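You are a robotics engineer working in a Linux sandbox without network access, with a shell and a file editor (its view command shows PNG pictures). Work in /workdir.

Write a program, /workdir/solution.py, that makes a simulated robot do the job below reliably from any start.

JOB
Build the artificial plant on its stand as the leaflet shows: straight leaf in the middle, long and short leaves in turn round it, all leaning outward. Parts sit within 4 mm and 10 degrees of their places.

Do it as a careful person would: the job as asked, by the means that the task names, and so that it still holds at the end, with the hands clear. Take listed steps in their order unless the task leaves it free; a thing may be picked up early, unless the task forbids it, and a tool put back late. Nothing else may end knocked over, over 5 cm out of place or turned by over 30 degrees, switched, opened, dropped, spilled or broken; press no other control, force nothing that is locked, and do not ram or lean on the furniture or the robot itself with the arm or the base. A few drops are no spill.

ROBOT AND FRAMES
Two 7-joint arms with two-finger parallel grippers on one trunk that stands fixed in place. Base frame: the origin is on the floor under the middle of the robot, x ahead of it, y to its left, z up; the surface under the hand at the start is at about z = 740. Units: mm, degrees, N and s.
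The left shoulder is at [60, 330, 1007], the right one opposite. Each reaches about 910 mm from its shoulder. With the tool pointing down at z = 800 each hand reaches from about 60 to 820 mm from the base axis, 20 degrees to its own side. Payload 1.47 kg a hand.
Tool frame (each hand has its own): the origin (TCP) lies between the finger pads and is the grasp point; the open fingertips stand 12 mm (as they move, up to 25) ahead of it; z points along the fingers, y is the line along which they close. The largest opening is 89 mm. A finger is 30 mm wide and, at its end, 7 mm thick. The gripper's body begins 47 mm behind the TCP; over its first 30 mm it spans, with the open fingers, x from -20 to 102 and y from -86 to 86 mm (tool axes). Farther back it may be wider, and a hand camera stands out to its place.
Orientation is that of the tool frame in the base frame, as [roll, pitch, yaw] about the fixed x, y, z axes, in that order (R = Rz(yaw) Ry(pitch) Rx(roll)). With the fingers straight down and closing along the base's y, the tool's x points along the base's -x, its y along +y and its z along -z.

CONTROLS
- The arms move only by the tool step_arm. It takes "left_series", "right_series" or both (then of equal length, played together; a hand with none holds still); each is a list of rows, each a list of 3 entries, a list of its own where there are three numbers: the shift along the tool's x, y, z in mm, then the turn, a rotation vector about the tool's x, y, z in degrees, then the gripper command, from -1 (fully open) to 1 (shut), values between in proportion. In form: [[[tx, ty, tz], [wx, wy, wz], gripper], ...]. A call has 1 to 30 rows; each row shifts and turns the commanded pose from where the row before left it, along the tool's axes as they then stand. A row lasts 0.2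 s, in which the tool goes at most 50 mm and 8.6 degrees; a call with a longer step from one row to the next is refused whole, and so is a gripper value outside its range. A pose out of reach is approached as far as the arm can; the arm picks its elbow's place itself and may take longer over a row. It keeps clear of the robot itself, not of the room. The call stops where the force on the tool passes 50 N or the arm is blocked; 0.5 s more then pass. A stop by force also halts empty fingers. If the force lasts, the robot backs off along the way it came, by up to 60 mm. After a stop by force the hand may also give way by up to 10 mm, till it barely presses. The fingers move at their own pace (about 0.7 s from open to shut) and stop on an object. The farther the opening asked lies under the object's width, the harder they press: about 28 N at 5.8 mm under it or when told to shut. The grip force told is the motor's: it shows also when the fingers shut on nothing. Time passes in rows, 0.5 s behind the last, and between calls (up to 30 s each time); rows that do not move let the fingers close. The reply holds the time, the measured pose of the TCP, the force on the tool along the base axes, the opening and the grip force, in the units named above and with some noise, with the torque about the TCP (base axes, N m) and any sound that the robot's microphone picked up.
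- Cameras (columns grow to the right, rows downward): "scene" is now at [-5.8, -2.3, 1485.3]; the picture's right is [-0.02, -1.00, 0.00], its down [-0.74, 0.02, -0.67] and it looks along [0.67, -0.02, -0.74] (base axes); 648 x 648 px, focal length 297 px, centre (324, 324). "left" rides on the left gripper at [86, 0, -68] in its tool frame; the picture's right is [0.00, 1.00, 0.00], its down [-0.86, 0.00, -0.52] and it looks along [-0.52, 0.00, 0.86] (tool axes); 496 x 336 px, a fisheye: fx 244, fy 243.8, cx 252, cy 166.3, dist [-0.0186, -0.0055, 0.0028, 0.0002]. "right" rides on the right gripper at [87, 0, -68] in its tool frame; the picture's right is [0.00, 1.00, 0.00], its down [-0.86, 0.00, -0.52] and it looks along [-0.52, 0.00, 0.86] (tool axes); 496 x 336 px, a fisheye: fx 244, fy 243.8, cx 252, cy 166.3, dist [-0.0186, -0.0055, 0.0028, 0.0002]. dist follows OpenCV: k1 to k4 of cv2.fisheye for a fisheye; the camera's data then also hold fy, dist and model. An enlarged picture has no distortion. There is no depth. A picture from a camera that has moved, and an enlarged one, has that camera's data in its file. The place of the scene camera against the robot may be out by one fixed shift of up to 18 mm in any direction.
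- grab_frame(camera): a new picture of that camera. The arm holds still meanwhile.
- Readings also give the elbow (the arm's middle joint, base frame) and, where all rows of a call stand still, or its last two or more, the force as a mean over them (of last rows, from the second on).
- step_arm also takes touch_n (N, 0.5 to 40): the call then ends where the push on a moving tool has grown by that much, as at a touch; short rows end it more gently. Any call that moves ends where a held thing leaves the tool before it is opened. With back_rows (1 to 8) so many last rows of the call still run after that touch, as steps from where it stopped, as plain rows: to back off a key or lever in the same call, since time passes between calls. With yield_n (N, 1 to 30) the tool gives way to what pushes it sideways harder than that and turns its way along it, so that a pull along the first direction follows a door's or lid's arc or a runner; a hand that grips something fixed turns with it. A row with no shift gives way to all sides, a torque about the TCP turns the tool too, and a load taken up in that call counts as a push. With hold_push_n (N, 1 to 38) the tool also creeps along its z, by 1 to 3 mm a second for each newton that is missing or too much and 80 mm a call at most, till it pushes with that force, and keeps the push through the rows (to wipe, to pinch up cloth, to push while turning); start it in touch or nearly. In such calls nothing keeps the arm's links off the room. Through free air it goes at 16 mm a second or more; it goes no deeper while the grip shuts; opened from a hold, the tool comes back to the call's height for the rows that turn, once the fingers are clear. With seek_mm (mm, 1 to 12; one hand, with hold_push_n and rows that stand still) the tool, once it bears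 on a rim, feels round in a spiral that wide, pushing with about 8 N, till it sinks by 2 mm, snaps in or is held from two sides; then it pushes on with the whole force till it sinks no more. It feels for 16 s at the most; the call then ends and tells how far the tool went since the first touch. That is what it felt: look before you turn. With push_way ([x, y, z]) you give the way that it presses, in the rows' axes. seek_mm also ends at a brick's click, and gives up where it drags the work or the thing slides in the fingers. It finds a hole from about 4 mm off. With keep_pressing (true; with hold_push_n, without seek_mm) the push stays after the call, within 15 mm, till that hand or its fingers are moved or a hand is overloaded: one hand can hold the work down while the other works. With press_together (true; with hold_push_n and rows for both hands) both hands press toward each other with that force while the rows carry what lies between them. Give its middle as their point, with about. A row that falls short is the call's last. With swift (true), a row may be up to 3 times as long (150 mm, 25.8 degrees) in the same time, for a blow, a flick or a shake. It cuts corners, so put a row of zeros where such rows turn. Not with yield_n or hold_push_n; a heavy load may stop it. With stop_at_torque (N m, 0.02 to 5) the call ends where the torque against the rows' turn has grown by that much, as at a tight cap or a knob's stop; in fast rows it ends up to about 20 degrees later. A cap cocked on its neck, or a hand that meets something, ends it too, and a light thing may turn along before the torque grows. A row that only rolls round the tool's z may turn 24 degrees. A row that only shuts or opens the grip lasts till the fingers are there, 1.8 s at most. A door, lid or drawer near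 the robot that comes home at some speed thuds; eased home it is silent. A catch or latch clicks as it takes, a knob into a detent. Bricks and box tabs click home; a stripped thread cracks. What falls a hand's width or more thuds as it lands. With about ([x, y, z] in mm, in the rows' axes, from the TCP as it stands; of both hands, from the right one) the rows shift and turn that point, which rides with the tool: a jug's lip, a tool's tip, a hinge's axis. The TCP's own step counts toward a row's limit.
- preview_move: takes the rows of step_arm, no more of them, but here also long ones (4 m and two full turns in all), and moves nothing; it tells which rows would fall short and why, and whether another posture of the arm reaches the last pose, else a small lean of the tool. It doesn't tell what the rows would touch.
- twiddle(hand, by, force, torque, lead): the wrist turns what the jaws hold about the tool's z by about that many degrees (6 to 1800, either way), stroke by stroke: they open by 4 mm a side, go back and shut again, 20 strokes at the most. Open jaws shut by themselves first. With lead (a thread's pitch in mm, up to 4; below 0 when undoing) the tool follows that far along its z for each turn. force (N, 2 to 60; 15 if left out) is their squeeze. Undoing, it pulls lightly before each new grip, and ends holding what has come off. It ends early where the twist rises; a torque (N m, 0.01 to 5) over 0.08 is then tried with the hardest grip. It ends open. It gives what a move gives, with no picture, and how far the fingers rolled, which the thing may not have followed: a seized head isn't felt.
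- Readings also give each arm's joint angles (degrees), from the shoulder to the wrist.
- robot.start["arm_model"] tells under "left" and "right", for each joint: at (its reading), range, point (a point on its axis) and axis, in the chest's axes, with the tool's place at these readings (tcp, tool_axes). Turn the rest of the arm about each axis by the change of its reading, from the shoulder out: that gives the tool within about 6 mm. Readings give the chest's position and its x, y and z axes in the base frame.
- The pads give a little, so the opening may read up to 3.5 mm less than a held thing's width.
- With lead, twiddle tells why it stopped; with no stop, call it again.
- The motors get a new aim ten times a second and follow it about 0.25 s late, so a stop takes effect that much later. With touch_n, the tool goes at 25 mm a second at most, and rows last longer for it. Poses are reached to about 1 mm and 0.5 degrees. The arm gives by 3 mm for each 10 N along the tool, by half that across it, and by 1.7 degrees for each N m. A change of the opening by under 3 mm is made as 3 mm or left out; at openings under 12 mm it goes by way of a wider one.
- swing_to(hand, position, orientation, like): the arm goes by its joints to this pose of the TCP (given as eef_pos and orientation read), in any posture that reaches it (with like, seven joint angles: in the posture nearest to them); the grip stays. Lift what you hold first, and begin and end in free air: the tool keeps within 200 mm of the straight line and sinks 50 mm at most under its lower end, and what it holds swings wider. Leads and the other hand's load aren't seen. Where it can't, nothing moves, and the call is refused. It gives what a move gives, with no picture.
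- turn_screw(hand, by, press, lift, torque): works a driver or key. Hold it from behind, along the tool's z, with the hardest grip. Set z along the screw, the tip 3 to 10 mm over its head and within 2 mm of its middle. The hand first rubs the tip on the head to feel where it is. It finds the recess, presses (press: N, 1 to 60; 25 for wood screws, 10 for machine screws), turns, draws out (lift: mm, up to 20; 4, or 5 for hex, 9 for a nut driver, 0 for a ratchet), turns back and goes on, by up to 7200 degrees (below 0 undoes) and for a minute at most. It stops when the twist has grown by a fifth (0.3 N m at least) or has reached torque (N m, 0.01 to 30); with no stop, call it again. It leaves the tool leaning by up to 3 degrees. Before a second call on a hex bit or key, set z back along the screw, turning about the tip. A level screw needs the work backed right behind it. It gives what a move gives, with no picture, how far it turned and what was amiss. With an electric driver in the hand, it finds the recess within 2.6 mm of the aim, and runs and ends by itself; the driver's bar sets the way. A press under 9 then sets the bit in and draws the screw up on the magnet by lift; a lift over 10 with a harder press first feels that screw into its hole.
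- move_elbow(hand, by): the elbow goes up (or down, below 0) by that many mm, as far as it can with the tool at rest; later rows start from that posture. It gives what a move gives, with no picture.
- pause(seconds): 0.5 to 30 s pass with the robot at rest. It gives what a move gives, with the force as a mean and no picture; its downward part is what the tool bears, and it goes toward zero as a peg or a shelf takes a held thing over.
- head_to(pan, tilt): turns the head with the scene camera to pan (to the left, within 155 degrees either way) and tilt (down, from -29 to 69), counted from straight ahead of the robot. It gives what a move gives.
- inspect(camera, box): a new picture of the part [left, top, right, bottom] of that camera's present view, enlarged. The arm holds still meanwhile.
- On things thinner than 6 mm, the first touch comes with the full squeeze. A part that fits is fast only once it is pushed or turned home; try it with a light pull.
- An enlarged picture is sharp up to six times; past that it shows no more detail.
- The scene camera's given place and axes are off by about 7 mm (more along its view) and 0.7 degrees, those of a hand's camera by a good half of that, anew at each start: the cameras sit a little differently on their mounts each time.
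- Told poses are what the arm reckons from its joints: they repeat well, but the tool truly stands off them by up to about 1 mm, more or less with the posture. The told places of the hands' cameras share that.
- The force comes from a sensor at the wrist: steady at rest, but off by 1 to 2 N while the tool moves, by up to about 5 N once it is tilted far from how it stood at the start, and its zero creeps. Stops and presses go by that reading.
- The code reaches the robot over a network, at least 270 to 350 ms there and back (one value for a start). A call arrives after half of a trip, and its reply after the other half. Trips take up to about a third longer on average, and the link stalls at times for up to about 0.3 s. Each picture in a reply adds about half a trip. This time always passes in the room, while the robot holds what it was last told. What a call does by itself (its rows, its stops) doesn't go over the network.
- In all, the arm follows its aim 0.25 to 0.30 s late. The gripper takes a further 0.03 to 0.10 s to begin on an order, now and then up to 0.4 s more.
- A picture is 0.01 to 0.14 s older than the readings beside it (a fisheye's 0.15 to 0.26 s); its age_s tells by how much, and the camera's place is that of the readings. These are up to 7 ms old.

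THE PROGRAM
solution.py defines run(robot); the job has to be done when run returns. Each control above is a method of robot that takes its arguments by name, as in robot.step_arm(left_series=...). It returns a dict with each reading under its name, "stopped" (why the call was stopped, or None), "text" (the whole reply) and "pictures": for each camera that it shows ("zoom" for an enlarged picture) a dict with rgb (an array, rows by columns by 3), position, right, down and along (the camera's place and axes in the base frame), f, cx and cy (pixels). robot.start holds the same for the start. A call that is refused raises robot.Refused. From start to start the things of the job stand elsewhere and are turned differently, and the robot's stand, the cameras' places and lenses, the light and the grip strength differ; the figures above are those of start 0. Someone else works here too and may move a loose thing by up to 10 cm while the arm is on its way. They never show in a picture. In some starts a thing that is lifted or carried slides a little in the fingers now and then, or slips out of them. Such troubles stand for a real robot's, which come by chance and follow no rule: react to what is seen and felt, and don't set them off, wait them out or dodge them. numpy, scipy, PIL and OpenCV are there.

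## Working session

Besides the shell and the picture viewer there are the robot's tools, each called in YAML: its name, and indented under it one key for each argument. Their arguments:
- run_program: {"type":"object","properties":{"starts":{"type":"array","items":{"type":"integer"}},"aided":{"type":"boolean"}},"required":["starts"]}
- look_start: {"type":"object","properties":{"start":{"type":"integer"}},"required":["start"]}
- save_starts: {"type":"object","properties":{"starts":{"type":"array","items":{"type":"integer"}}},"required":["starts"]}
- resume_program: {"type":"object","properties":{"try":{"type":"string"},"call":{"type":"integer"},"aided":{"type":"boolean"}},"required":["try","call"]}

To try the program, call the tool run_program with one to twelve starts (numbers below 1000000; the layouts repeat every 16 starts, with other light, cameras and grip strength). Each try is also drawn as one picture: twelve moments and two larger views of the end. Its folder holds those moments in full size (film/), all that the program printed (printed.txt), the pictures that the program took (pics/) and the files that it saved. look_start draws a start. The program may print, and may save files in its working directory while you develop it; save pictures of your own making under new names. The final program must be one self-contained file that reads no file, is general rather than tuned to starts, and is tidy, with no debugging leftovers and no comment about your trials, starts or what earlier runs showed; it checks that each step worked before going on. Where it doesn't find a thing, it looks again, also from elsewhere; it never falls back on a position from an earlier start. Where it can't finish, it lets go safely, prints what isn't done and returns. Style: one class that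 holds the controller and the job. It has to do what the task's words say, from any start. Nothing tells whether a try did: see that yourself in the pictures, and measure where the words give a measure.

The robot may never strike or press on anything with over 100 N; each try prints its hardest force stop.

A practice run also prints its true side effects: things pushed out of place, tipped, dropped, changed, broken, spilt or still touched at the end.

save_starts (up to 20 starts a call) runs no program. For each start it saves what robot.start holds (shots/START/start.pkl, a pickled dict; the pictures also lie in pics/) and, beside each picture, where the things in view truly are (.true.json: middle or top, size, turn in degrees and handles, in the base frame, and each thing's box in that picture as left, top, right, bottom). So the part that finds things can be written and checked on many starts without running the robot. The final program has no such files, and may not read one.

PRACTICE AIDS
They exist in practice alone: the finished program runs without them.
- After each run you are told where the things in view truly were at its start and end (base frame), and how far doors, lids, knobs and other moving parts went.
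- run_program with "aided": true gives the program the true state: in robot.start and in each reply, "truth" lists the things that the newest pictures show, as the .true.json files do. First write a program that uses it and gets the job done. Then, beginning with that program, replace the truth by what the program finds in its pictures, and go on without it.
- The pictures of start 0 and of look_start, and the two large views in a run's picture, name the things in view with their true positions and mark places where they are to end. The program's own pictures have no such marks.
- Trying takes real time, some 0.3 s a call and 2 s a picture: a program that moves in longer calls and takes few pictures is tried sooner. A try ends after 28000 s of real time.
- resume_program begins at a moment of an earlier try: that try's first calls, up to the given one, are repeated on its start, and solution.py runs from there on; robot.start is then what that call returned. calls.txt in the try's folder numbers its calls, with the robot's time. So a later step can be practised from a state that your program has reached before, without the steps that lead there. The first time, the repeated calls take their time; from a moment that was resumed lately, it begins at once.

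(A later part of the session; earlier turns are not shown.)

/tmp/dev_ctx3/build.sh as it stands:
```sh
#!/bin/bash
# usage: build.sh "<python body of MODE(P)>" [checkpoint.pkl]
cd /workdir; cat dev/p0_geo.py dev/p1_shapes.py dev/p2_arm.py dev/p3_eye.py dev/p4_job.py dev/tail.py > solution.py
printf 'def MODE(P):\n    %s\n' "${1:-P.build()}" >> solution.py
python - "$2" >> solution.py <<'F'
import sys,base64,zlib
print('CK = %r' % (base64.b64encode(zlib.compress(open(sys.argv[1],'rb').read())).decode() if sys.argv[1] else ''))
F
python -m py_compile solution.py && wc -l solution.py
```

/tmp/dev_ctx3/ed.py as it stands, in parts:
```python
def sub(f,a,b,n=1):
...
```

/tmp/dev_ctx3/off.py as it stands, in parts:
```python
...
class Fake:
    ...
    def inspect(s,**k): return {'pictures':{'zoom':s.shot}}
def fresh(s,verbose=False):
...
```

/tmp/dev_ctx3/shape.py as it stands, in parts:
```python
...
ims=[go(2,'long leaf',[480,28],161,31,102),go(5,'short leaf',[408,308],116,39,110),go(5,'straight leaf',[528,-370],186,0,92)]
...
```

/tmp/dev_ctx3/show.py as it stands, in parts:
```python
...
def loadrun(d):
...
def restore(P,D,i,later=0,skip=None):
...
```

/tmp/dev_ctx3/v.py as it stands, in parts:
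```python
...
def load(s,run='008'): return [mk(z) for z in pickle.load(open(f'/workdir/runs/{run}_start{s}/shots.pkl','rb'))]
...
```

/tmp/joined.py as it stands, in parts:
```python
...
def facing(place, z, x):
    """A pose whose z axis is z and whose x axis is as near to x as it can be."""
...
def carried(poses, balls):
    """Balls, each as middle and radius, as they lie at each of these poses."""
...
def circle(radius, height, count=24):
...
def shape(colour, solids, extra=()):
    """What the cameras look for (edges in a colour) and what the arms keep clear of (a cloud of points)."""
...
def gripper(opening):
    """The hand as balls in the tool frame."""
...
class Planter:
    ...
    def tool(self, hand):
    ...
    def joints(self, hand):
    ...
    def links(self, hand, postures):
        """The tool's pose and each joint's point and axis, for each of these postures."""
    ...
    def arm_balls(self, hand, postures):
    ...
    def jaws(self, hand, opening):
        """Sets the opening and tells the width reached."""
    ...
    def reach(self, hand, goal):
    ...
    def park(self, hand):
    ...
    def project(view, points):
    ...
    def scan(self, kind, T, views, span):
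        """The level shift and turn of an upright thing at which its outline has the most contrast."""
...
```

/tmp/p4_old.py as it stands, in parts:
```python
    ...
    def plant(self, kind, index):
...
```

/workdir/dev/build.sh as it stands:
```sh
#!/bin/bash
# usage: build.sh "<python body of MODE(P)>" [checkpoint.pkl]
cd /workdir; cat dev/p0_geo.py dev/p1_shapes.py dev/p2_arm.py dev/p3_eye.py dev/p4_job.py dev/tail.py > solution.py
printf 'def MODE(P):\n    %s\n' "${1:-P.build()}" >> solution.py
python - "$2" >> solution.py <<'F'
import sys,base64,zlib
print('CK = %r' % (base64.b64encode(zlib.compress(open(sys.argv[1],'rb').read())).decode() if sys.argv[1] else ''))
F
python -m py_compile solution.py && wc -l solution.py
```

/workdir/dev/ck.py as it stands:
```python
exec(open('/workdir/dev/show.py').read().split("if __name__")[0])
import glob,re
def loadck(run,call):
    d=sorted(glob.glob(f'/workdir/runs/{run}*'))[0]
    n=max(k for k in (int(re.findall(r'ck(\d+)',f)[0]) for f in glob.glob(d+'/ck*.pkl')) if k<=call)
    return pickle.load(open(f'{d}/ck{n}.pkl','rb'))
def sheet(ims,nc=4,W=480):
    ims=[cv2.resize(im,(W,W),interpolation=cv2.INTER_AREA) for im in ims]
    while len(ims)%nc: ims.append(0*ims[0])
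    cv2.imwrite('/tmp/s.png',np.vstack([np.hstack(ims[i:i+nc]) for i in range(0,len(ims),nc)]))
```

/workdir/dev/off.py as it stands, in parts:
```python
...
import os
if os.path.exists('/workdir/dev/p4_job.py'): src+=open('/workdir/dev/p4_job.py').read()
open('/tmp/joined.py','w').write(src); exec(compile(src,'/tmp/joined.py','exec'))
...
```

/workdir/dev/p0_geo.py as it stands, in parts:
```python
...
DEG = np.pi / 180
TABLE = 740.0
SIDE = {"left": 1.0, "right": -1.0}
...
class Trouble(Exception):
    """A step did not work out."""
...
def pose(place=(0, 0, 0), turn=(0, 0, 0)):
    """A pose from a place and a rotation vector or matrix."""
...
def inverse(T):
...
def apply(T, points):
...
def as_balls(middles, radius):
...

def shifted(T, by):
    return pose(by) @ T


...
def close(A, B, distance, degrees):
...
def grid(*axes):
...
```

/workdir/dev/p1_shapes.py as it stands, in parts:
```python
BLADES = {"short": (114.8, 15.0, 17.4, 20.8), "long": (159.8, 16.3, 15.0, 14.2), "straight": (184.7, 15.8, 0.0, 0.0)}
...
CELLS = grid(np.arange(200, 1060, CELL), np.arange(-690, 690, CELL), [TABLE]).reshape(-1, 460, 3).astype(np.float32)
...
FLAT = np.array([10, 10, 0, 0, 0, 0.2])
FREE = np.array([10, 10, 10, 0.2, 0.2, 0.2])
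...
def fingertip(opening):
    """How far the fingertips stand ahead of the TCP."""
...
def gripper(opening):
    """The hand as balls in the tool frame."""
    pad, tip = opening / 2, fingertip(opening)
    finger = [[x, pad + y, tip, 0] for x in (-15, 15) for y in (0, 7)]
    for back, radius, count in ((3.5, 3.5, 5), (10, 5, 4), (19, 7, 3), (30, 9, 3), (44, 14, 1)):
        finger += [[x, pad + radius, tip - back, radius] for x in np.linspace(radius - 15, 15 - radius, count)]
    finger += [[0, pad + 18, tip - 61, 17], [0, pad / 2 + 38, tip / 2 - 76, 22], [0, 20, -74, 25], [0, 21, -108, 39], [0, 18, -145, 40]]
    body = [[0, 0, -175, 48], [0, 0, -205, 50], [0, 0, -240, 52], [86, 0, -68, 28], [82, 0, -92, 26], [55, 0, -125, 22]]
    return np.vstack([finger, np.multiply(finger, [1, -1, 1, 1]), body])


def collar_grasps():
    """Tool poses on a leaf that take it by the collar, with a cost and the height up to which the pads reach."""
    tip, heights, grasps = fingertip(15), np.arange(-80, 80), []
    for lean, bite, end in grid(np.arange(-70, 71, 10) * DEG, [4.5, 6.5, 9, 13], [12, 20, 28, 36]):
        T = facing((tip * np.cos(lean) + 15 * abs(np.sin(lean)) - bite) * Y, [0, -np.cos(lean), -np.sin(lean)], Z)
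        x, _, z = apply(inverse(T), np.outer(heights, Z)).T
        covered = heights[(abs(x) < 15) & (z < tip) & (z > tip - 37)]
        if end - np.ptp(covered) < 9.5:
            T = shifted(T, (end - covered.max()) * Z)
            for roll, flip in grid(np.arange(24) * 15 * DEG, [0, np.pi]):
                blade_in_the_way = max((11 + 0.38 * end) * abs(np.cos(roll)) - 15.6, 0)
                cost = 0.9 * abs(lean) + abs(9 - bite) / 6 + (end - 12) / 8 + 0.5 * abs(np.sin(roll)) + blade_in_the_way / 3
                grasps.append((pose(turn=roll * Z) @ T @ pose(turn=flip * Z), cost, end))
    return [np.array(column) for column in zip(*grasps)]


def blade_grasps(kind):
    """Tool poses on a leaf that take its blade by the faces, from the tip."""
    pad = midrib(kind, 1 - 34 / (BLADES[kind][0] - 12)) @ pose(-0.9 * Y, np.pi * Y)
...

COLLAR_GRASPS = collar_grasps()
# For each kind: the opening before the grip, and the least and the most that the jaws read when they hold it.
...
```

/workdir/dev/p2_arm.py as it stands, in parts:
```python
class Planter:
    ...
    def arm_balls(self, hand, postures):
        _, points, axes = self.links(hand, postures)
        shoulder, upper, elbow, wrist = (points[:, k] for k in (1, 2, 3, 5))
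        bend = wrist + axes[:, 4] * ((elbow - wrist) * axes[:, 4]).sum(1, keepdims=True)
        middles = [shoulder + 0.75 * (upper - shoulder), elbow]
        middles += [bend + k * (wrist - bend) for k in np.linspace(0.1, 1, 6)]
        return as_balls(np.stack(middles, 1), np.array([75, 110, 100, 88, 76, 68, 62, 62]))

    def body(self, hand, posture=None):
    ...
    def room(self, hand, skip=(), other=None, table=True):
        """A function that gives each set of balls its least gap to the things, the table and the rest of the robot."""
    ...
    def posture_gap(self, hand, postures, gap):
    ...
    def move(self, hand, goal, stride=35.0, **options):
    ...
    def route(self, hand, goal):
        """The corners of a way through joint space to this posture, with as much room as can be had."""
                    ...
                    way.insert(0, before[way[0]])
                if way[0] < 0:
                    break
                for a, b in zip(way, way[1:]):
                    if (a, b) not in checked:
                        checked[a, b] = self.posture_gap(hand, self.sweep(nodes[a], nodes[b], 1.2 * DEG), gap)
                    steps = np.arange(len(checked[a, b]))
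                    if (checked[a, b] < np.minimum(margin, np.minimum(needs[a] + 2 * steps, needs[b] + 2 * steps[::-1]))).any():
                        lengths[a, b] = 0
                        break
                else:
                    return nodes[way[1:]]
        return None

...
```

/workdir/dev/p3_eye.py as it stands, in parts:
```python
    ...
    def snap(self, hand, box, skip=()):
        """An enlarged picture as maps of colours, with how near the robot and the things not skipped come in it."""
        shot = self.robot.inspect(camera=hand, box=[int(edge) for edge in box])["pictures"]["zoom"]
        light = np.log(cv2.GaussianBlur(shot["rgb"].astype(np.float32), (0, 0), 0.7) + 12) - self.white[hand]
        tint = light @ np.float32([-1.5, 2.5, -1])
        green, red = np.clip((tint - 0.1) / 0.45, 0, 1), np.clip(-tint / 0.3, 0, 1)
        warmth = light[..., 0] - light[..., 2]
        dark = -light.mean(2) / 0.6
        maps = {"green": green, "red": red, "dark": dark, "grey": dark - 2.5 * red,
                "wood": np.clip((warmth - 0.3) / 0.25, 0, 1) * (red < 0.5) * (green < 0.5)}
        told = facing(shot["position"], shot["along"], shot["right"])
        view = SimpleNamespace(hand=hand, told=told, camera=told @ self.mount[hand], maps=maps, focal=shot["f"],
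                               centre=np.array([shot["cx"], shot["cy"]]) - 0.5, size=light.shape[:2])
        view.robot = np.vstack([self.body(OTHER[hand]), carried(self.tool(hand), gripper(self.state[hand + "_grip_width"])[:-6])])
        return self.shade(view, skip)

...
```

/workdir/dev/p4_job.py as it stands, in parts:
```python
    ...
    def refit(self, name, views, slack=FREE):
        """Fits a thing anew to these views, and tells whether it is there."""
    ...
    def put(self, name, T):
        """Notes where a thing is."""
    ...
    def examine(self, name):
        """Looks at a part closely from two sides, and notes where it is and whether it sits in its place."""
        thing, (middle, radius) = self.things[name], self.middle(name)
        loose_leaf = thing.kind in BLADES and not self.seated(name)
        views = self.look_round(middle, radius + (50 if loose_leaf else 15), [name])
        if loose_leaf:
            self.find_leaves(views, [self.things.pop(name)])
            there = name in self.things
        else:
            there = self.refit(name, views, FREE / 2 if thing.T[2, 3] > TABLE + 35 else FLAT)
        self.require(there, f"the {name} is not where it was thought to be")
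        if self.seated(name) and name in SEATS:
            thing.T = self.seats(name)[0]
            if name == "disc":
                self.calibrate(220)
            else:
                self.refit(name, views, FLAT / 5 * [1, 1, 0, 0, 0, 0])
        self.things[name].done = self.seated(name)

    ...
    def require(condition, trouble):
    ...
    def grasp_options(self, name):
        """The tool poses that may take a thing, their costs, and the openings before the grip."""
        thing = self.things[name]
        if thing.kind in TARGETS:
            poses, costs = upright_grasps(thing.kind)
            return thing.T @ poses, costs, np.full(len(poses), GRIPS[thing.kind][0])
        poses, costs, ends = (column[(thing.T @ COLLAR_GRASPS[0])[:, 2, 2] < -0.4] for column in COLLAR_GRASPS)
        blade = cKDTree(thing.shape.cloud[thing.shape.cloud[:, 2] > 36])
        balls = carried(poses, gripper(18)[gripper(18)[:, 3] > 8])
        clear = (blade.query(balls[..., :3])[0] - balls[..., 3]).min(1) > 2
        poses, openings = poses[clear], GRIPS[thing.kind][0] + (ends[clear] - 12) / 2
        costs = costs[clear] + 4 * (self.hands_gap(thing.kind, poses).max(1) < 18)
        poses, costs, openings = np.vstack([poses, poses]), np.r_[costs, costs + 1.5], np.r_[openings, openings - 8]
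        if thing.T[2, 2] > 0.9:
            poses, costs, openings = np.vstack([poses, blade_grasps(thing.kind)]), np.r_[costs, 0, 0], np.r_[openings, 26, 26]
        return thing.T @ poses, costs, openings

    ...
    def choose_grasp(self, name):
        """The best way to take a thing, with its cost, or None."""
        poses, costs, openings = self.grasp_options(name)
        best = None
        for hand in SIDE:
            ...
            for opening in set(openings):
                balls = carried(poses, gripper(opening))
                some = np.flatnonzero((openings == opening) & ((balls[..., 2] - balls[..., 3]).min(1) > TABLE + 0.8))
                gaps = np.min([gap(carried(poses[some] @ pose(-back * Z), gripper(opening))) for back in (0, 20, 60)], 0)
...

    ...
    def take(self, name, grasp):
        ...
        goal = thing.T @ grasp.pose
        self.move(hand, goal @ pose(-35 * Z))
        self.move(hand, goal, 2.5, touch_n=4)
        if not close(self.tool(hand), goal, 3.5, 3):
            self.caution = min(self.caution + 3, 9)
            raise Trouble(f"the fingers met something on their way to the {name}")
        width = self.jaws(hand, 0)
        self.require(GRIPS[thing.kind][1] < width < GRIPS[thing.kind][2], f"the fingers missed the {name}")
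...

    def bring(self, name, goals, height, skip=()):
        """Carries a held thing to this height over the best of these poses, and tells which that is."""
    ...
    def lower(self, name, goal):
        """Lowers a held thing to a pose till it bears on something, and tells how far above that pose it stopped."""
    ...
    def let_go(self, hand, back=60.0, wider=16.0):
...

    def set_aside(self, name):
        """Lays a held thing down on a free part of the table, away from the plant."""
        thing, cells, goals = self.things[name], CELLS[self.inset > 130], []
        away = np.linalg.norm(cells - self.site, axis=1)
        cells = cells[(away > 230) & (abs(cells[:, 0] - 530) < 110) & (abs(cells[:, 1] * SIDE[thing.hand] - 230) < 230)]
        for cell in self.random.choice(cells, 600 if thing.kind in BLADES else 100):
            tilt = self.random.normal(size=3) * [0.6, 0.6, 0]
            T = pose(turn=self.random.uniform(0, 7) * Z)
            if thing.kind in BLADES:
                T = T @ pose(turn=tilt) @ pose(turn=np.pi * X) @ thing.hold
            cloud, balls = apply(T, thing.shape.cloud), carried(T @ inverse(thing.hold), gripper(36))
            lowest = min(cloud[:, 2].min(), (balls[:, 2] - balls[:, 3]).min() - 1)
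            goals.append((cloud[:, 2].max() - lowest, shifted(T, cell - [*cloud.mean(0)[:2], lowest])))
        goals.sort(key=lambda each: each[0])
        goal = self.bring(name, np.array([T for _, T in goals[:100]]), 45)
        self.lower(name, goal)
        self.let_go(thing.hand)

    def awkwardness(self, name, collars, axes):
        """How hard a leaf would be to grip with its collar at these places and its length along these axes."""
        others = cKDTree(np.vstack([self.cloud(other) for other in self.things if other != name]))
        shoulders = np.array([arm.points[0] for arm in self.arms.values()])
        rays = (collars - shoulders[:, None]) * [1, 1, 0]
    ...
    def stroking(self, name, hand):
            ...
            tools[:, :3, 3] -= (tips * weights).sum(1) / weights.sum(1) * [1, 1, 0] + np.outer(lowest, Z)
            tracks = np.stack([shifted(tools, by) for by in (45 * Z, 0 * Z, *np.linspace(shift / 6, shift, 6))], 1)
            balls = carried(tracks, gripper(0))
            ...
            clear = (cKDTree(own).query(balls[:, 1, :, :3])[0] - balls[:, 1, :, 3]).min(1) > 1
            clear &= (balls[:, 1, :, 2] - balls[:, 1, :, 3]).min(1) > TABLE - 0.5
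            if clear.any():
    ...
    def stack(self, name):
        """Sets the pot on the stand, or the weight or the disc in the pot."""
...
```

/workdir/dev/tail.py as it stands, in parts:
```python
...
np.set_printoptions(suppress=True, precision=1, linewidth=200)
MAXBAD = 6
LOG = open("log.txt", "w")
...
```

View /tmp/s.png

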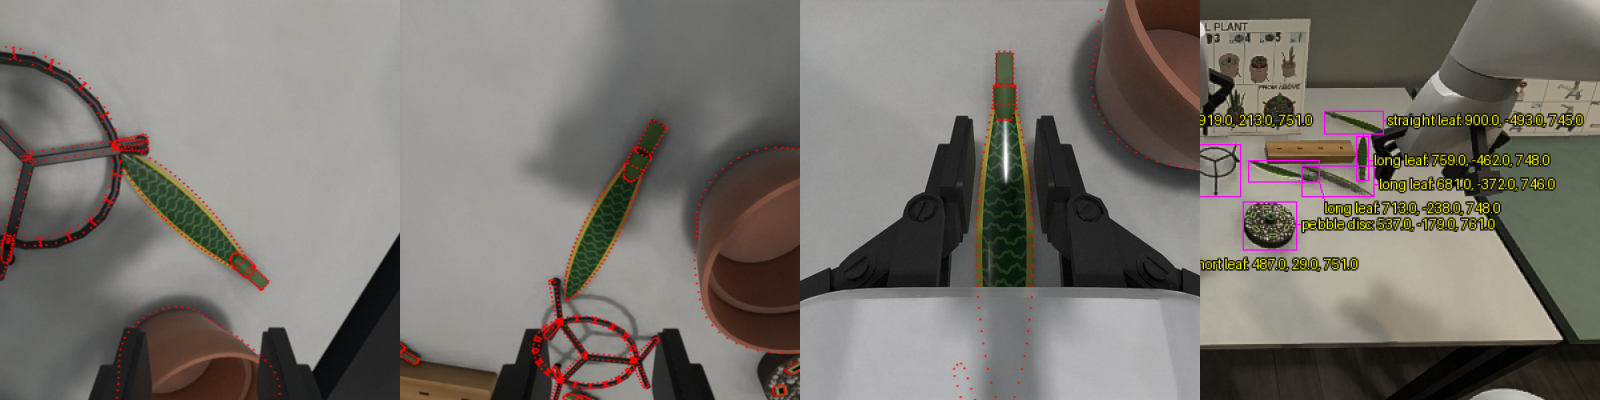

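```bash
cd /workdir; export OMP_NUM_THREADS=1 OPENBLAS_NUM_THREADS=1; cat > /tmp/mode.txt <<'F'
P.jaws("left", 29); P.park("right")
    for k, x in enumerate([X, Z, -X, -Z]):
        T = facing([430, -60, 1150], -Y, x)
        if P.reach("left", T):
            z = P.robot.r.inspect(camera="scene", box=[180, 150, 420, 390])["pictures"]["zoom"]
            pickle.dump((z, P.tool("left"), P.joints("left")), open("hand%d.pkl" % k, "wb"))
F
dev/build.sh "$(cat /tmp/mode.txt)"
```

```text
1585 solution.py
```

run_program:
  starts: [0]

```text
start 0: the program ran to its end; ended at 43 s after 14 calls; force stops 0; side effects: none; picture: runs/019_start0/film.png
truly, at the start (base frame, mm): three-legged plant stand middle [705.0, -63.0, 774.0], turned -90.0 degrees; clay pot middle [679.0, 103.0, 789.0], turned 15.0 degrees; cement weight middle [525.0, 340.0, 766.0], turned -4.0 degrees; pebble disc middle [537.0, -179.0, 761.0], turned 92.0 degrees; long leaf middle [713.0, -238.0, 748.0], turned -25.0 degrees; short leaf middle [664.0, 306.0, 751.0], turned 99.0 degrees; long leaf middle [681.0, -372.0, 746.0], turned -32.0 degrees; short leaf middle [919.0, 213.0, 751.0], turned 178.0 degrees; long leaf middle [759.0, -462.0, 748.0], turned -108.0 degrees; short leaf middle [487.0, 29.0, 751.0], turned 87.0 degrees; straight leaf middle [900.0, -493.0, 745.0], turned -32.0 degrees
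truly, at the end (base frame, mm): three-legged plant stand middle [705.0, -63.0, 774.0], turned -90.0 degrees; clay pot middle [679.0, 103.0, 789.0], turned 15.0 degrees; cement weight middle [525.0, 340.0, 766.0], turned -4.0 degrees; pebble disc middle [537.0, -179.0, 761.0], turned 92.0 degrees; long leaf middle [713.0, -238.0, 748.0], turned -25.0 degrees; short leaf middle [664.0, 306.0, 751.0], turned 99.0 degrees; long leaf middle [681.0, -372.0, 746.0], turned -32.0 degrees; short leaf middle [919.0, 213.0, 751.0], turned 178.0 degrees; long leaf middle [759.0, -462.0, 748.0], turned -108.0 degrees; short leaf middle [487.0, 29.0, 751.0], turned 87.0 degrees; straight leaf middle [900.0, -493.0, 745.0], turned -32.0 degrees
```

```bash
cd /workdir; export OMP_NUM_THREADS=1 OPENBLAS_NUM_THREADS=1; cat > /tmp/hand.py <<'F'
exec(open('/workdir/dev/ck.py').read())
P=fresh(0); ims=[]
for f in sorted(glob.glob('/workdir/runs/019_start0/hand*.pkl')):
    z,T,q=pickle.load(open(f,'rb'))
    v=SimpleNamespace(camera=facing(z['position'],z['along'],z['right']),focal=z['f'],centre=np.array([z['cx'],z['cy']]))
    im=z['rgb'][...,::-1].copy(); B=np.vstack([carried(T,gripper(29)),P.arm_balls('left',q[None])[0]])
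    px,d=P.project(v,B[:,:3]); m=np.zeros(im.shape[:2],np.uint8)
    for p,dd,r in zip(px,d,B[:,3]): cv2.circle(m,tuple(np.int32(p).tolist()),int(r*v.focal/dd),255,-1)
    cv2.drawContours(im,cv2.findContours(m,cv2.RETR_LIST,cv2.CHAIN_APPROX_NONE)[0],-1,(0,0,255),1); ims.append(im); print(T[:3,0])
sheet(ims,2,648)
F
python /tmp/hand.py
```

```text
[ 1. -0. -0.]
[-0.  0.  1.]
[-1.  0. -0.]
[ 0. -0. -1.]
```

View /tmp/s.png

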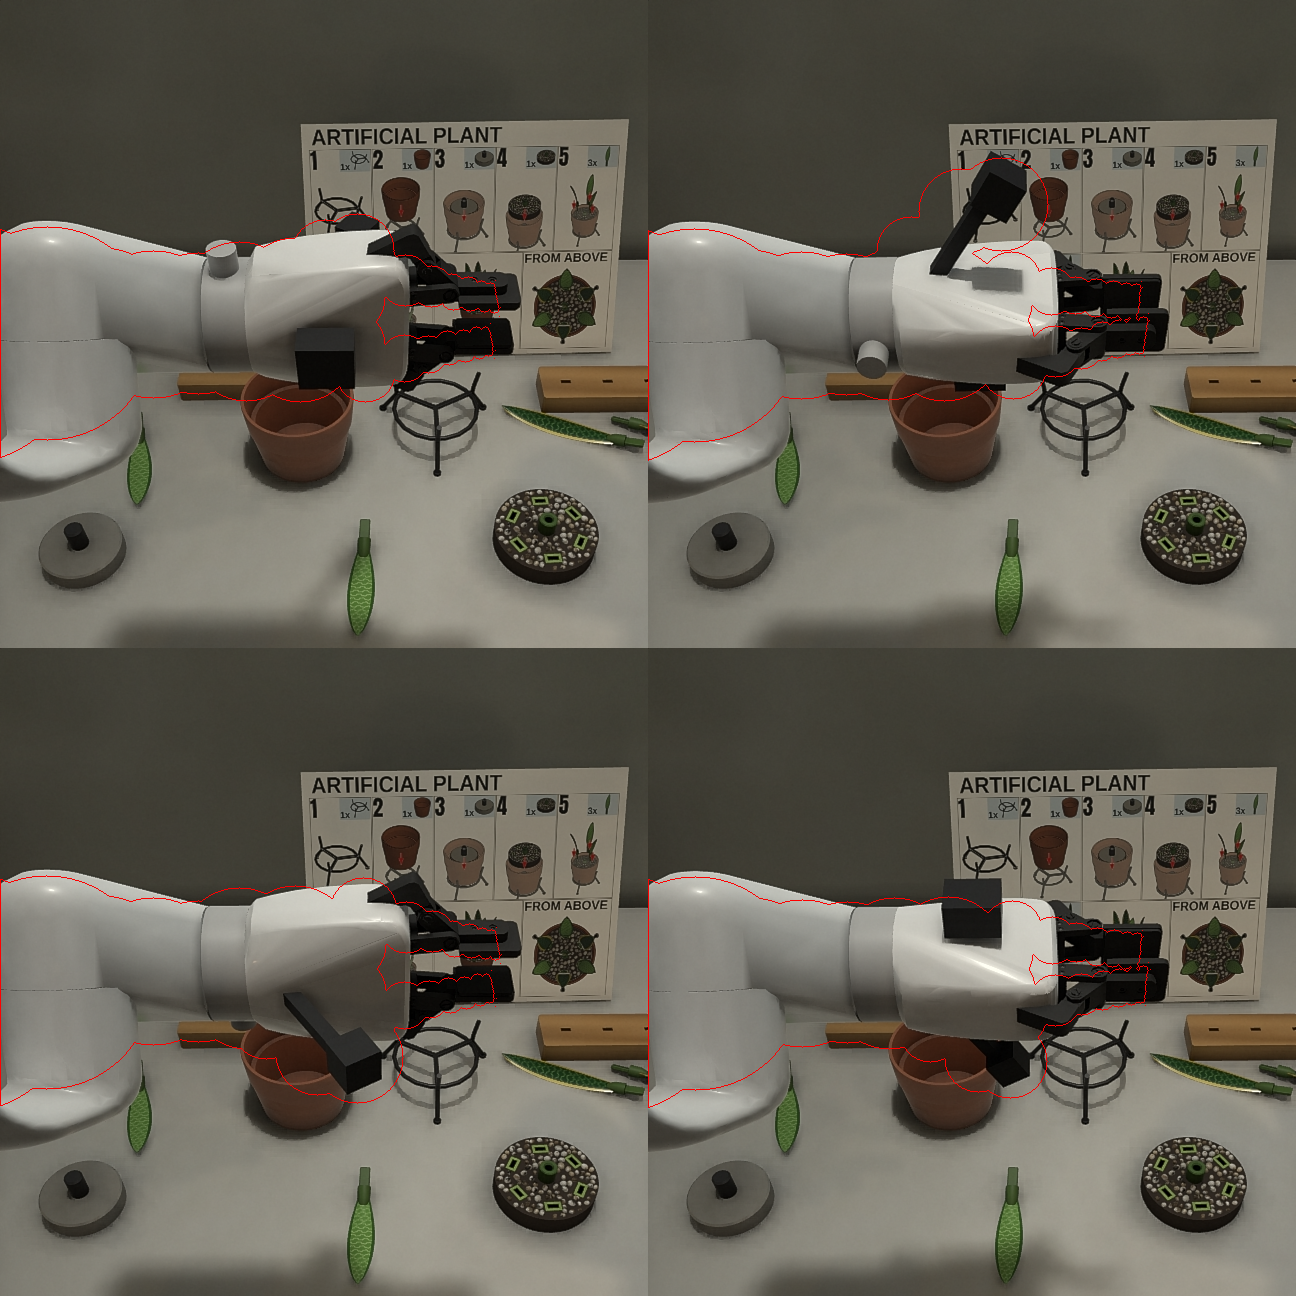

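```bash
cd /workdir; export OMP_NUM_THREADS=1 OPENBLAS_NUM_THREADS=1; python - <<'F'
exec(open('/workdir/dev/ed.py').read())
sub('p1_shapes.py','''    body = [[0, 0, -175, 48], [0, 0, -205, 50], [0, 0, -240, 52], [86, 0, -68, 28], [82, 0, -92, 26], [55, 0, -125, 22]]
    return np.vstack([finger, np.multiply(finger, [1, -1, 1, 1]), body])''','''    return np.vstack([finger, np.multiply(finger, [1, -1, 1, 1]), HAND])''')
sub('p1_shapes.py','''MAST = ''','''# Behind the fingers, as balls: the wrist, the camera on its bracket, the box opposite to it and the plug.
HAND = [[0, 0, -175, 48], [0, 0, -205, 50], [0, 0, -240, 52], [86, 0, -68, 28], [82, 0, -92, 26], [55, 0, -125, 22],
        [-42, 0, -103, 30], [0, 52, -172, 17]]
MAST = ''')
sub('p3_eye.py','[:-6])])','[:-len(HAND)])])')
F
cat > /tmp/hand.py <<'F'
exec(open('/workdir/dev/ck.py').read())
P=fresh(0); ims=[]
for f in sorted(glob.glob('/workdir/runs/019_start0/hand*.pkl'))[::3]:
    z,T,q=pickle.load(open(f,'rb'))
    v=SimpleNamespace(camera=facing(z['position'],z['along'],z['right']),focal=z['f'],centre=np.array([z['cx']+20,z['cy']-5]))
    im=z['rgb'][...,::-1].copy(); B=np.vstack([carried(T,gripper(29)),P.arm_balls('left',q[None])[0]])
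    px,d=P.project(v,B[:,:3]); m=np.zeros(im.shape[:2],np.uint8)
    for p,dd,r in zip(px,d,B[:,3]): cv2.circle(m,tuple(np.int32(p).tolist()),int(r*v.focal/dd),255,-1)
    cv2.drawContours(im,cv2.findContours(m,cv2.RETR_LIST,cv2.CHAIN_APPROX_NONE)[0],-1,(0,0,255),1)
    _,pts,ax=P.links('left',q[None]); print(pts[0],ax[0],np.degrees(q))
    a=P.project(v,np.array([pts[0,5],pts[0,5]+80*ax[0,5],pts[0,5]+80*ax[0,4]]))[0].astype(int); cv2.arrowedLine(im,tuple(a[0].tolist()),tuple(a[1].tolist()),(255,0,0),2);cv2.arrowedLine(im,tuple(a[0].tolist()),tuple(a[2].tolist()),(0,255,0),2)
    ims.append(im)
for k in (3,6):
  im=cv2.imread(sorted(glob.glob('/workdir/runs/019_start0/film/*'))[k*2-1]); ims.append(im)
sheet(ims,2,600)
F
python /tmp/hand.py
```

```text
[[  59.9  330.  1007.2]
 [  59.9  330.  1007.2]
 [  17.2  345.2 1296.7]
 [  64.4  323.5 1304.8]
 [ 367.7  186.6 1192.9]
 [ 367.7  186.6 1192.9]
 [ 430.6   89.5 1150.6]] [[ 0.   0.  -1. ]
 [ 0.3  0.9  0. ]
 [ 0.1 -0.1 -1. ]
 [ 0.4  0.9  0. ]
 [-0.8  0.3  0.5]
 [-0.6  0.  -0.8]
 [ 0.   1.   0. ]] [ 19.6  -8.9   5.  130.2 103.8  69.7 -33.6]
[[  59.9  330.  1007.2]
 [  59.9  330.  1007.2]
 [  16.5  344.8 1296.6]
 [  63.7  323.2 1304.8]
 [ 367.   186.6 1192.2]
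 [ 367.   186.6 1192.2]
 [ 429.9   89.4 1150.3]] [[ 0.   0.  -1. ]
 [ 0.3  0.9  0. ]
 [ 0.1 -0.1 -1. ]
 [ 0.4  0.9  0. ]
 [-0.8  0.3  0.5]
 [-0.6 -0.  -0.8]
 [ 0.   1.  -0. ]] [ 18.9  -9.    5.7 130.4 104.3  69.9  56. ]
```

View /tmp/s.png

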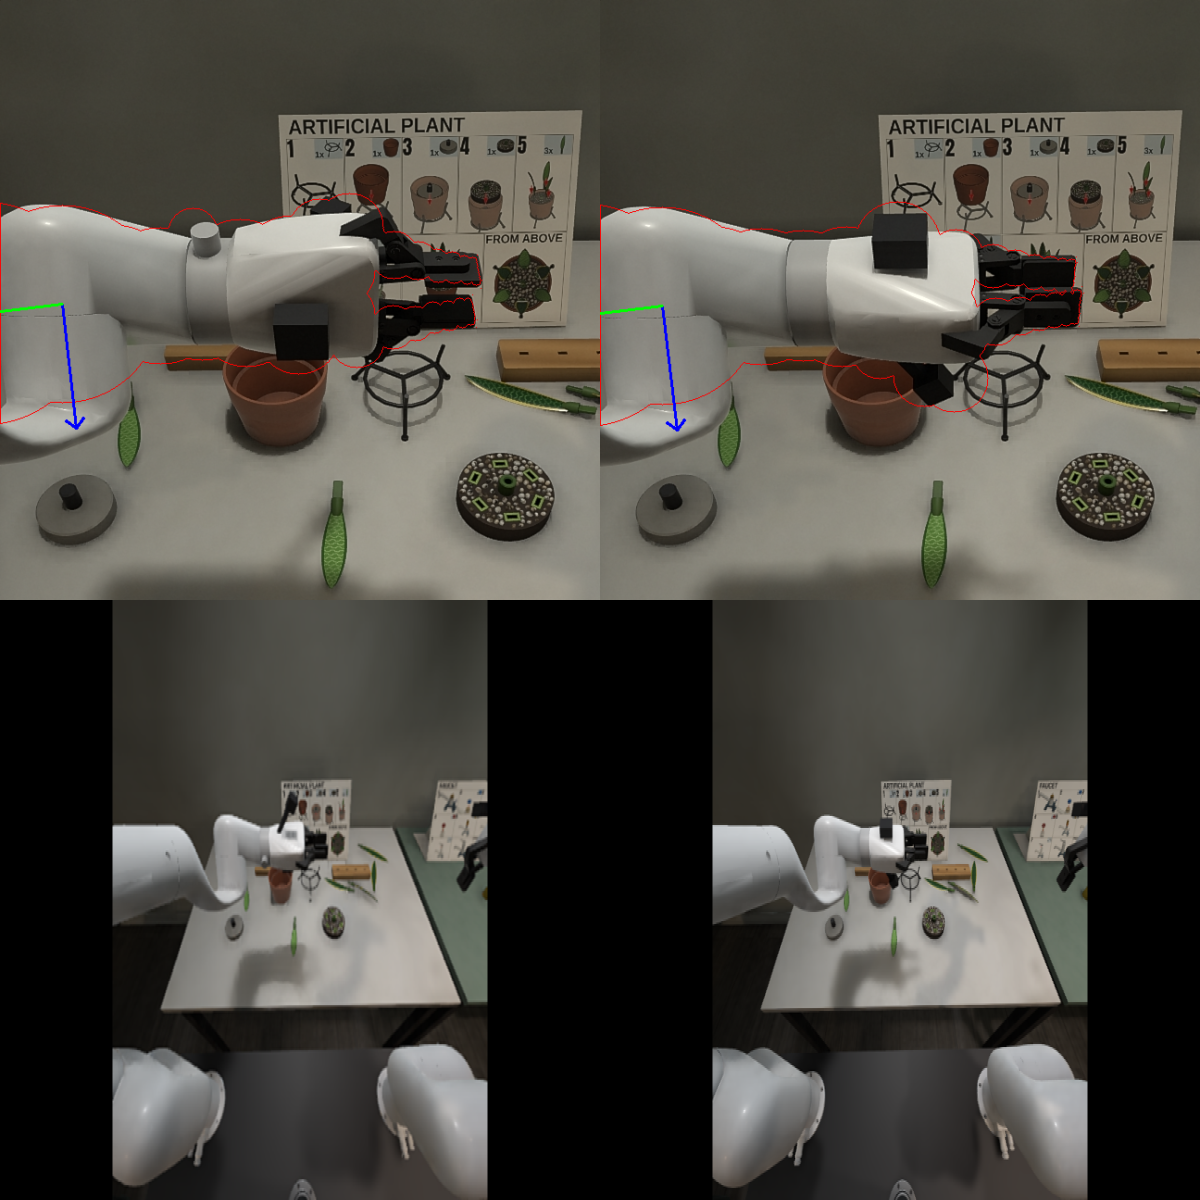

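```bash
cd /workdir; export OMP_NUM_THREADS=1 OPENBLAS_NUM_THREADS=1; python - <<'F'
exec(open('/workdir/dev/ed.py').read())
sub('p2_arm.py','''        middles += [bend + k * (wrist - bend) for k in np.linspace(0.1, 1, 6)]
        return as_balls(np.stack(middles, 1), np.array([75, 110, 100, 88, 76, 68, 62, 62]))''','''        middles += [bend + k * (wrist - bend) for k in np.linspace(0.1, 1, 6)]
        middles += [wrist + 52 * axes[:, 5], wrist + 55 * axes[:, 5] + 60 * axes[:, 4]]
        return as_balls(np.stack(middles, 1), np.array([75, 110, 100, 88, 76, 68, 62, 62, 52, 45]))''')
sub('p2_arm.py','''                        lengths[a, b] = 0
''','''                        lengths[a] *= 1.15
                        lengths[:, b] *= 1.15
                        lengths[a, b] = 0
''')
put('p1_shapes.py','collar_grasps','''
def collar_grasps():
    """Tool poses on a leaf that take it by the collar, with a cost and the height up to which the pads reach."""
    tip, heights, grasps = fingertip(15), np.arange(-80, 80), []
    for lean, bite, end in grid(np.arange(-70, 71, 10) * DEG, [4.5, 6.4, 9, 13], [12, 20, 28, 36]):
        T = facing((tip * np.cos(lean) + 15 * abs(np.sin(lean)) - bite) * Y, [0, -np.cos(lean), -np.sin(lean)], Z)
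        x, _, z = apply(inverse(T), np.outer(heights, Z)).T
        within_pad = np.min([15 - abs(x), tip - z, z + 37 - tip], 0)
        shift = end - heights[within_pad > 0].max()
        depth = within_pad[abs(heights + shift - 7) < 7].max()
        if depth > 1.5:
            for roll, flip in grid(np.arange(24) * ROLL_STEP, [0, np.pi]):
                blade_in_the_way = max((11 + 0.38 * end) * abs(np.cos(roll)) - 15.6, 0)
                cost = 0.9 * abs(lean) + abs(9 - bite) / 8 + max(5 - depth, 0) / 2 + (end - 12) / 8
                cost += 0.5 * abs(np.sin(roll)) + blade_in_the_way / 3
                grasps.append((pose(turn=roll * Z) @ shifted(T, shift * Z) @ pose(turn=flip * Z), cost, end))
    return [np.array(column) for column in zip(*grasps)]
''')
sub('p1_shapes.py','COLLAR_GRASPS = ','ROLL_STEP = 15 * DEG\nCOLLAR_GRASPS = ')
sub('p4_job.py','''        poses, costs, ends = (column[(thing.T @ COLLAR_GRASPS[0])[:, 2, 2] < -0.4] for column in COLLAR_GRASPS)
''','''        poses, costs, ends = COLLAR_GRASPS
        upward = np.arctan2(thing.T[2, 1], thing.T[2, 0])
        poses = pose(turn=(upward - ROLL_STEP * round(upward / ROLL_STEP)) * Z) @ poses
        poses, costs, ends = (column[(thing.T @ poses)[:, 2, 2] < -0.4] for column in (poses, costs, ends))
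''')
sub('p4_job.py','''        self.move(hand, goal @ pose(-35 * Z))
        self.move(hand, goal, 2.5, touch_n=4)
        if not close(self.tool(hand), goal, 3.5, 3):
            self.caution = min(self.caution + 3, 9)
            raise Trouble(f"the fingers met something on their way to the {name}")
''','''        if self.move(hand, goal @ pose(-35 * Z), 4, touch_n=5):
            self.move(hand, goal, 2.5, touch_n=4)
        if not close(self.tool(hand), goal, 3.5, 3):
            self.caution = min(self.caution + 3, 9)
            raise Trouble(f"the fingers met something on their way to the {name}")
        over_table = underside(carried(self.tool(hand), gripper(grasp.opening))) - TABLE
        if over_table < 4.5 and thing.kind in BLADES and not self.state["stopped"]:
            self.move(hand, shifted(self.tool(hand), -(over_table + 1.5) * Z), 0.6, touch_n=2.5)
''')
sub('p0_geo.py','def shifted(','''def underside(balls):
    return (balls[..., 2] - balls[..., 3]).min(-1)


def shifted(''')
sub('p4_job.py','((balls[..., 2] - balls[..., 3]).min(1) > TABLE + 0.8)','(underside(balls) > TABLE + 0.8)')
sub('p4_job.py','(balls[:, 1, :, 2] - balls[:, 1, :, 3]).min(1) > TABLE - 0.5','underside(balls[:, 1]) > TABLE - 0.5')
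sub('p4_job.py','*np.linspace(shift / 6, shift, 6))','*np.linspace(shift / 16, shift, 16))')
put('p4_job.py','set_aside','''
    def set_aside(self, name):
        """Lays a held thing down on a free part of the table, away from the plant."""
        thing, cells, goals = self.things[name], CELLS[self.inset > 110], []
        others = cKDTree(np.vstack([self.cloud(other) for other in self.things if other != name])[:, :2])
        cells = cells[(np.linalg.norm(cells - self.site, axis=1) > 220) & (cells[:, 0] < 680) & (cells[:, 1] * SIDE[thing.hand] > -200)]
        cells = cells[others.query(cells[:, :2])[0] > 45]
        for cell in self.random.choice(cells, 800):
            T = pose(turn=self.random.uniform(0, 7) * Z)
            if thing.kind in BLADES:
                T = T @ pose(turn=self.random.normal(size=3) * [0.6, 0.6, 0]) @ pose(turn=np.pi * X) @ thing.hold
            cloud = apply(T, thing.shape.cloud)
            lowest = min(cloud[:, 2].min(), underside(carried(T @ inverse(thing.hold), gripper(36))) - 1)
            shift = cell - [*cloud.mean(0)[:2], lowest]
            space = others.query((cloud[::5] + shift)[:, :2], distance_upper_bound=60)[0].min()
            if space > 15:
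                goals.append((cloud[:, 2].max() - lowest - min(space, 60) / 2, shifted(T, shift)))
        self.require(goals, f"there is no free place for the {name}")
        goals.sort(key=lambda each: each[0])
        self.lower(name, self.bring(name, np.array([T for _, T in goals[:100]]), 45))
        self.let_go(thing.hand)
''')
sub('p4_job.py','''        else:
            there = self.refit(name, views, FREE / 2 if thing.T[2, 3] > TABLE + 35 else FLAT)
''','''        elif thing.T[2, 3] > TABLE + 35:
            there = self.refit(name, views, FREE / 2)
        else:
            thing.T = self.scan(thing.kind, thing.T, views, 14) if views else thing.T
            there = self.refit(name, views, FLAT)
''')
F
cat > /tmp/a.py <<'F'
exec(open('/workdir/dev/ck.py').read())
print(len(COLLAR_GRASPS[0]))
def at(run,call,shot):
    P,D=loadrun(run); v=restore(P,D,shot); ck=loadck(run,call); P.__dict__.update({k:x for k,x in ck.items() if k!='n'})
    for h in SIDE: P.state[h+'_joint angles']=np.degrees(P.rest[h]); T=P.links(h,P.rest[h][None])[0][0]; setool(P,h,T)
    return P,D
def setool(P,h,T): P.state[h+'_eef_pos']=T[:3,3]; P.state[h+'_orientation']=Rotation.from_matrix(T[:3,:3]).as_euler('xyz',degrees=True)
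def trav(hand,posture,goal=None):
    gap=P.room(hand); t=time.time(); r=[P.route(hand,posture) for _ in range(3)]
    print('goal',np.degrees(posture),P.links(hand,posture[None])[0][0][:3,3],P.posture_gap(hand,np.array([P.joints(hand),posture]),gap),[None if x is None else P.links(hand,x)[0][:,2,3].round() for x in r],round(time.time()-t,1)); return False
for run,call,shot,name,q in (('018_start27',73,30,'disc',[18,30,33,105,-20,52,16]),('018_start29',95,33,'long leaf 2',[14,51,17,69,-5,59,-69])):
  P,D=at(run,call,shot); P.state['left_joint angles']=q; setool(P,'left',P.aim['left']); P.state['left_grip_width']=15; P.travel=trav
  for _ in range(4):
    try: P.set_aside(name)
    except Trouble as e: pass
for run,call,shot in (('018_start27',617,30),('018_start27',665,30),('018_start20',476,30),('018_start29',878,30)):
  P,D=at(run,call,shot)
  for n,t in P.things.items():
    if t.kind in BLADES and not t.done:
      t0=time.time(); g=P.choose_grasp(n)
      if g: T=t.T@g.pose; print(run,n,t.T[:3,3],t.T[:3,2],round(g.cost,2),g.opening,T[:3,3],T[:3,2],T[:3,1],(underside(carried(T,gripper(g.opening)))-740).round(1),round(time.time()-t0,1))
      else: print(run,n,None)
F
python /tmp/a.py
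```

```text
8592
goal [-17.6  31.9   0.   94.9   0.1  53.1  50.7] [628.6 510.3 837.7] [35.9 43. ] [array([932., 973., 838.]), array([935., 980., 838.]), array([941., 986., 838.])] 1.8
goal [-18.1  34.7   0.   90.5   0.1  54.8  30.4] [640.7 519.4 837.7] [35.9 43. ] [array([ 875., 1101.,  886.,  838.]), array([911., 993., 838.]), array([943., 954., 838.])] 2.1
goal [-17.9  37.7   0.   85.5   0.1  56.8  27.1] [655.7 522.4 837.7] [35.9 43. ] [array([928., 966., 838.]), array([949., 973., 838.]), array([943., 963., 838.])] 2.2
goal [-19.3  34.3   0.   91.2   0.1  54.5  49.5] [634.6 531.3 837.7] [35.9 43. ] [array([ 907., 1013.,  889.,  838.]), array([964., 959., 838.]), array([986., 917., 838.])] 2.3
goal [ -30.7   23.7    0.   110.4   -3.7   77.8 -108.8] [396.3 546.6 821.7] [10.8 44.6] [array([946., 879., 822.]), array([880., 945., 822.]), array([900., 970., 949., 822.])] 1.7
goal [ 31.1  47.1   0.   70.4  12.5  74.  -62.4] [564.8 -29.6 826. ] [10.8 43. ] [array([826.]), array([826.]), array([826.])] 0.4
goal [ 33.4  38.3   0.   88.    4.   48.6 -78.6] [591.3 -31.8 825.3] [10.8 43.2] [array([825.]), array([825.]), array([825.])] 0.4
goal [ -41.5   17.2    0.   119.2   -1.8   64.8 -121.8] [364.3 606.7 819.5] [10.8 45.1] [array([866., 883., 873., 819.]), array([895., 923., 819.]), array([990., 931., 819.])] 1.7
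018_start27 straight leaf 1 [ 647.1 -331.   748.2] [-0.9 -0.5 -0. ] 0.75 29.0 [ 648.2 -330.4  767. ] [ 0.  0. -1.] [ 0.5 -0.9 -0. ] 1.4 0.7
018_start27 straight leaf 1 [ 656.  -335.2  748.2] [-0.9 -0.5 -0. ] 0.73 29.0 [ 657.  -334.7  767. ] [ 0.  0. -1.] [ 0.5 -0.9 -0. ] 1.4 0.7
018_start20 long leaf 1 [ 819.9 -211.7  748.9] [-0.3  0.9  0.1] 3.61 21.0 [ 814.7 -214.9  771. ] [ 0.3  0.  -1. ] [-0.9 -0.3 -0.3] 1.3 1.2
018_start20 straight leaf 1 [ 577.3 -234.9  748.1] [ 0.1 -1.  -0. ] 0.86 29.0 [ 577.2 -233.6  766.9] [-0.  0. -1.] [ 1.   0.1 -0. ] 1.3 0.5
018_start29 straight leaf 1 [ 678.7 -178.   747.9] [-0.6 -0.8 -0. ] 8.28 25.0 [ 666.1 -194.6  769.6] [ 0.4  0.5 -0.7] [ 0.8 -0.6 -0. ] 0.9 0.5
```

```bash
cd /workdir; export OMP_NUM_THREADS=1 OPENBLAS_NUM_THREADS=1; sed -i 's/CELLS\[self.inset > 110\]/CELLS[self.inset > 125]/' dev/p4_job.py; sed -i 's/^MAXBAD = 6/MAXBAD = 12/' dev/tail.py; dev/build.sh
```

```text
1604 solution.py
```

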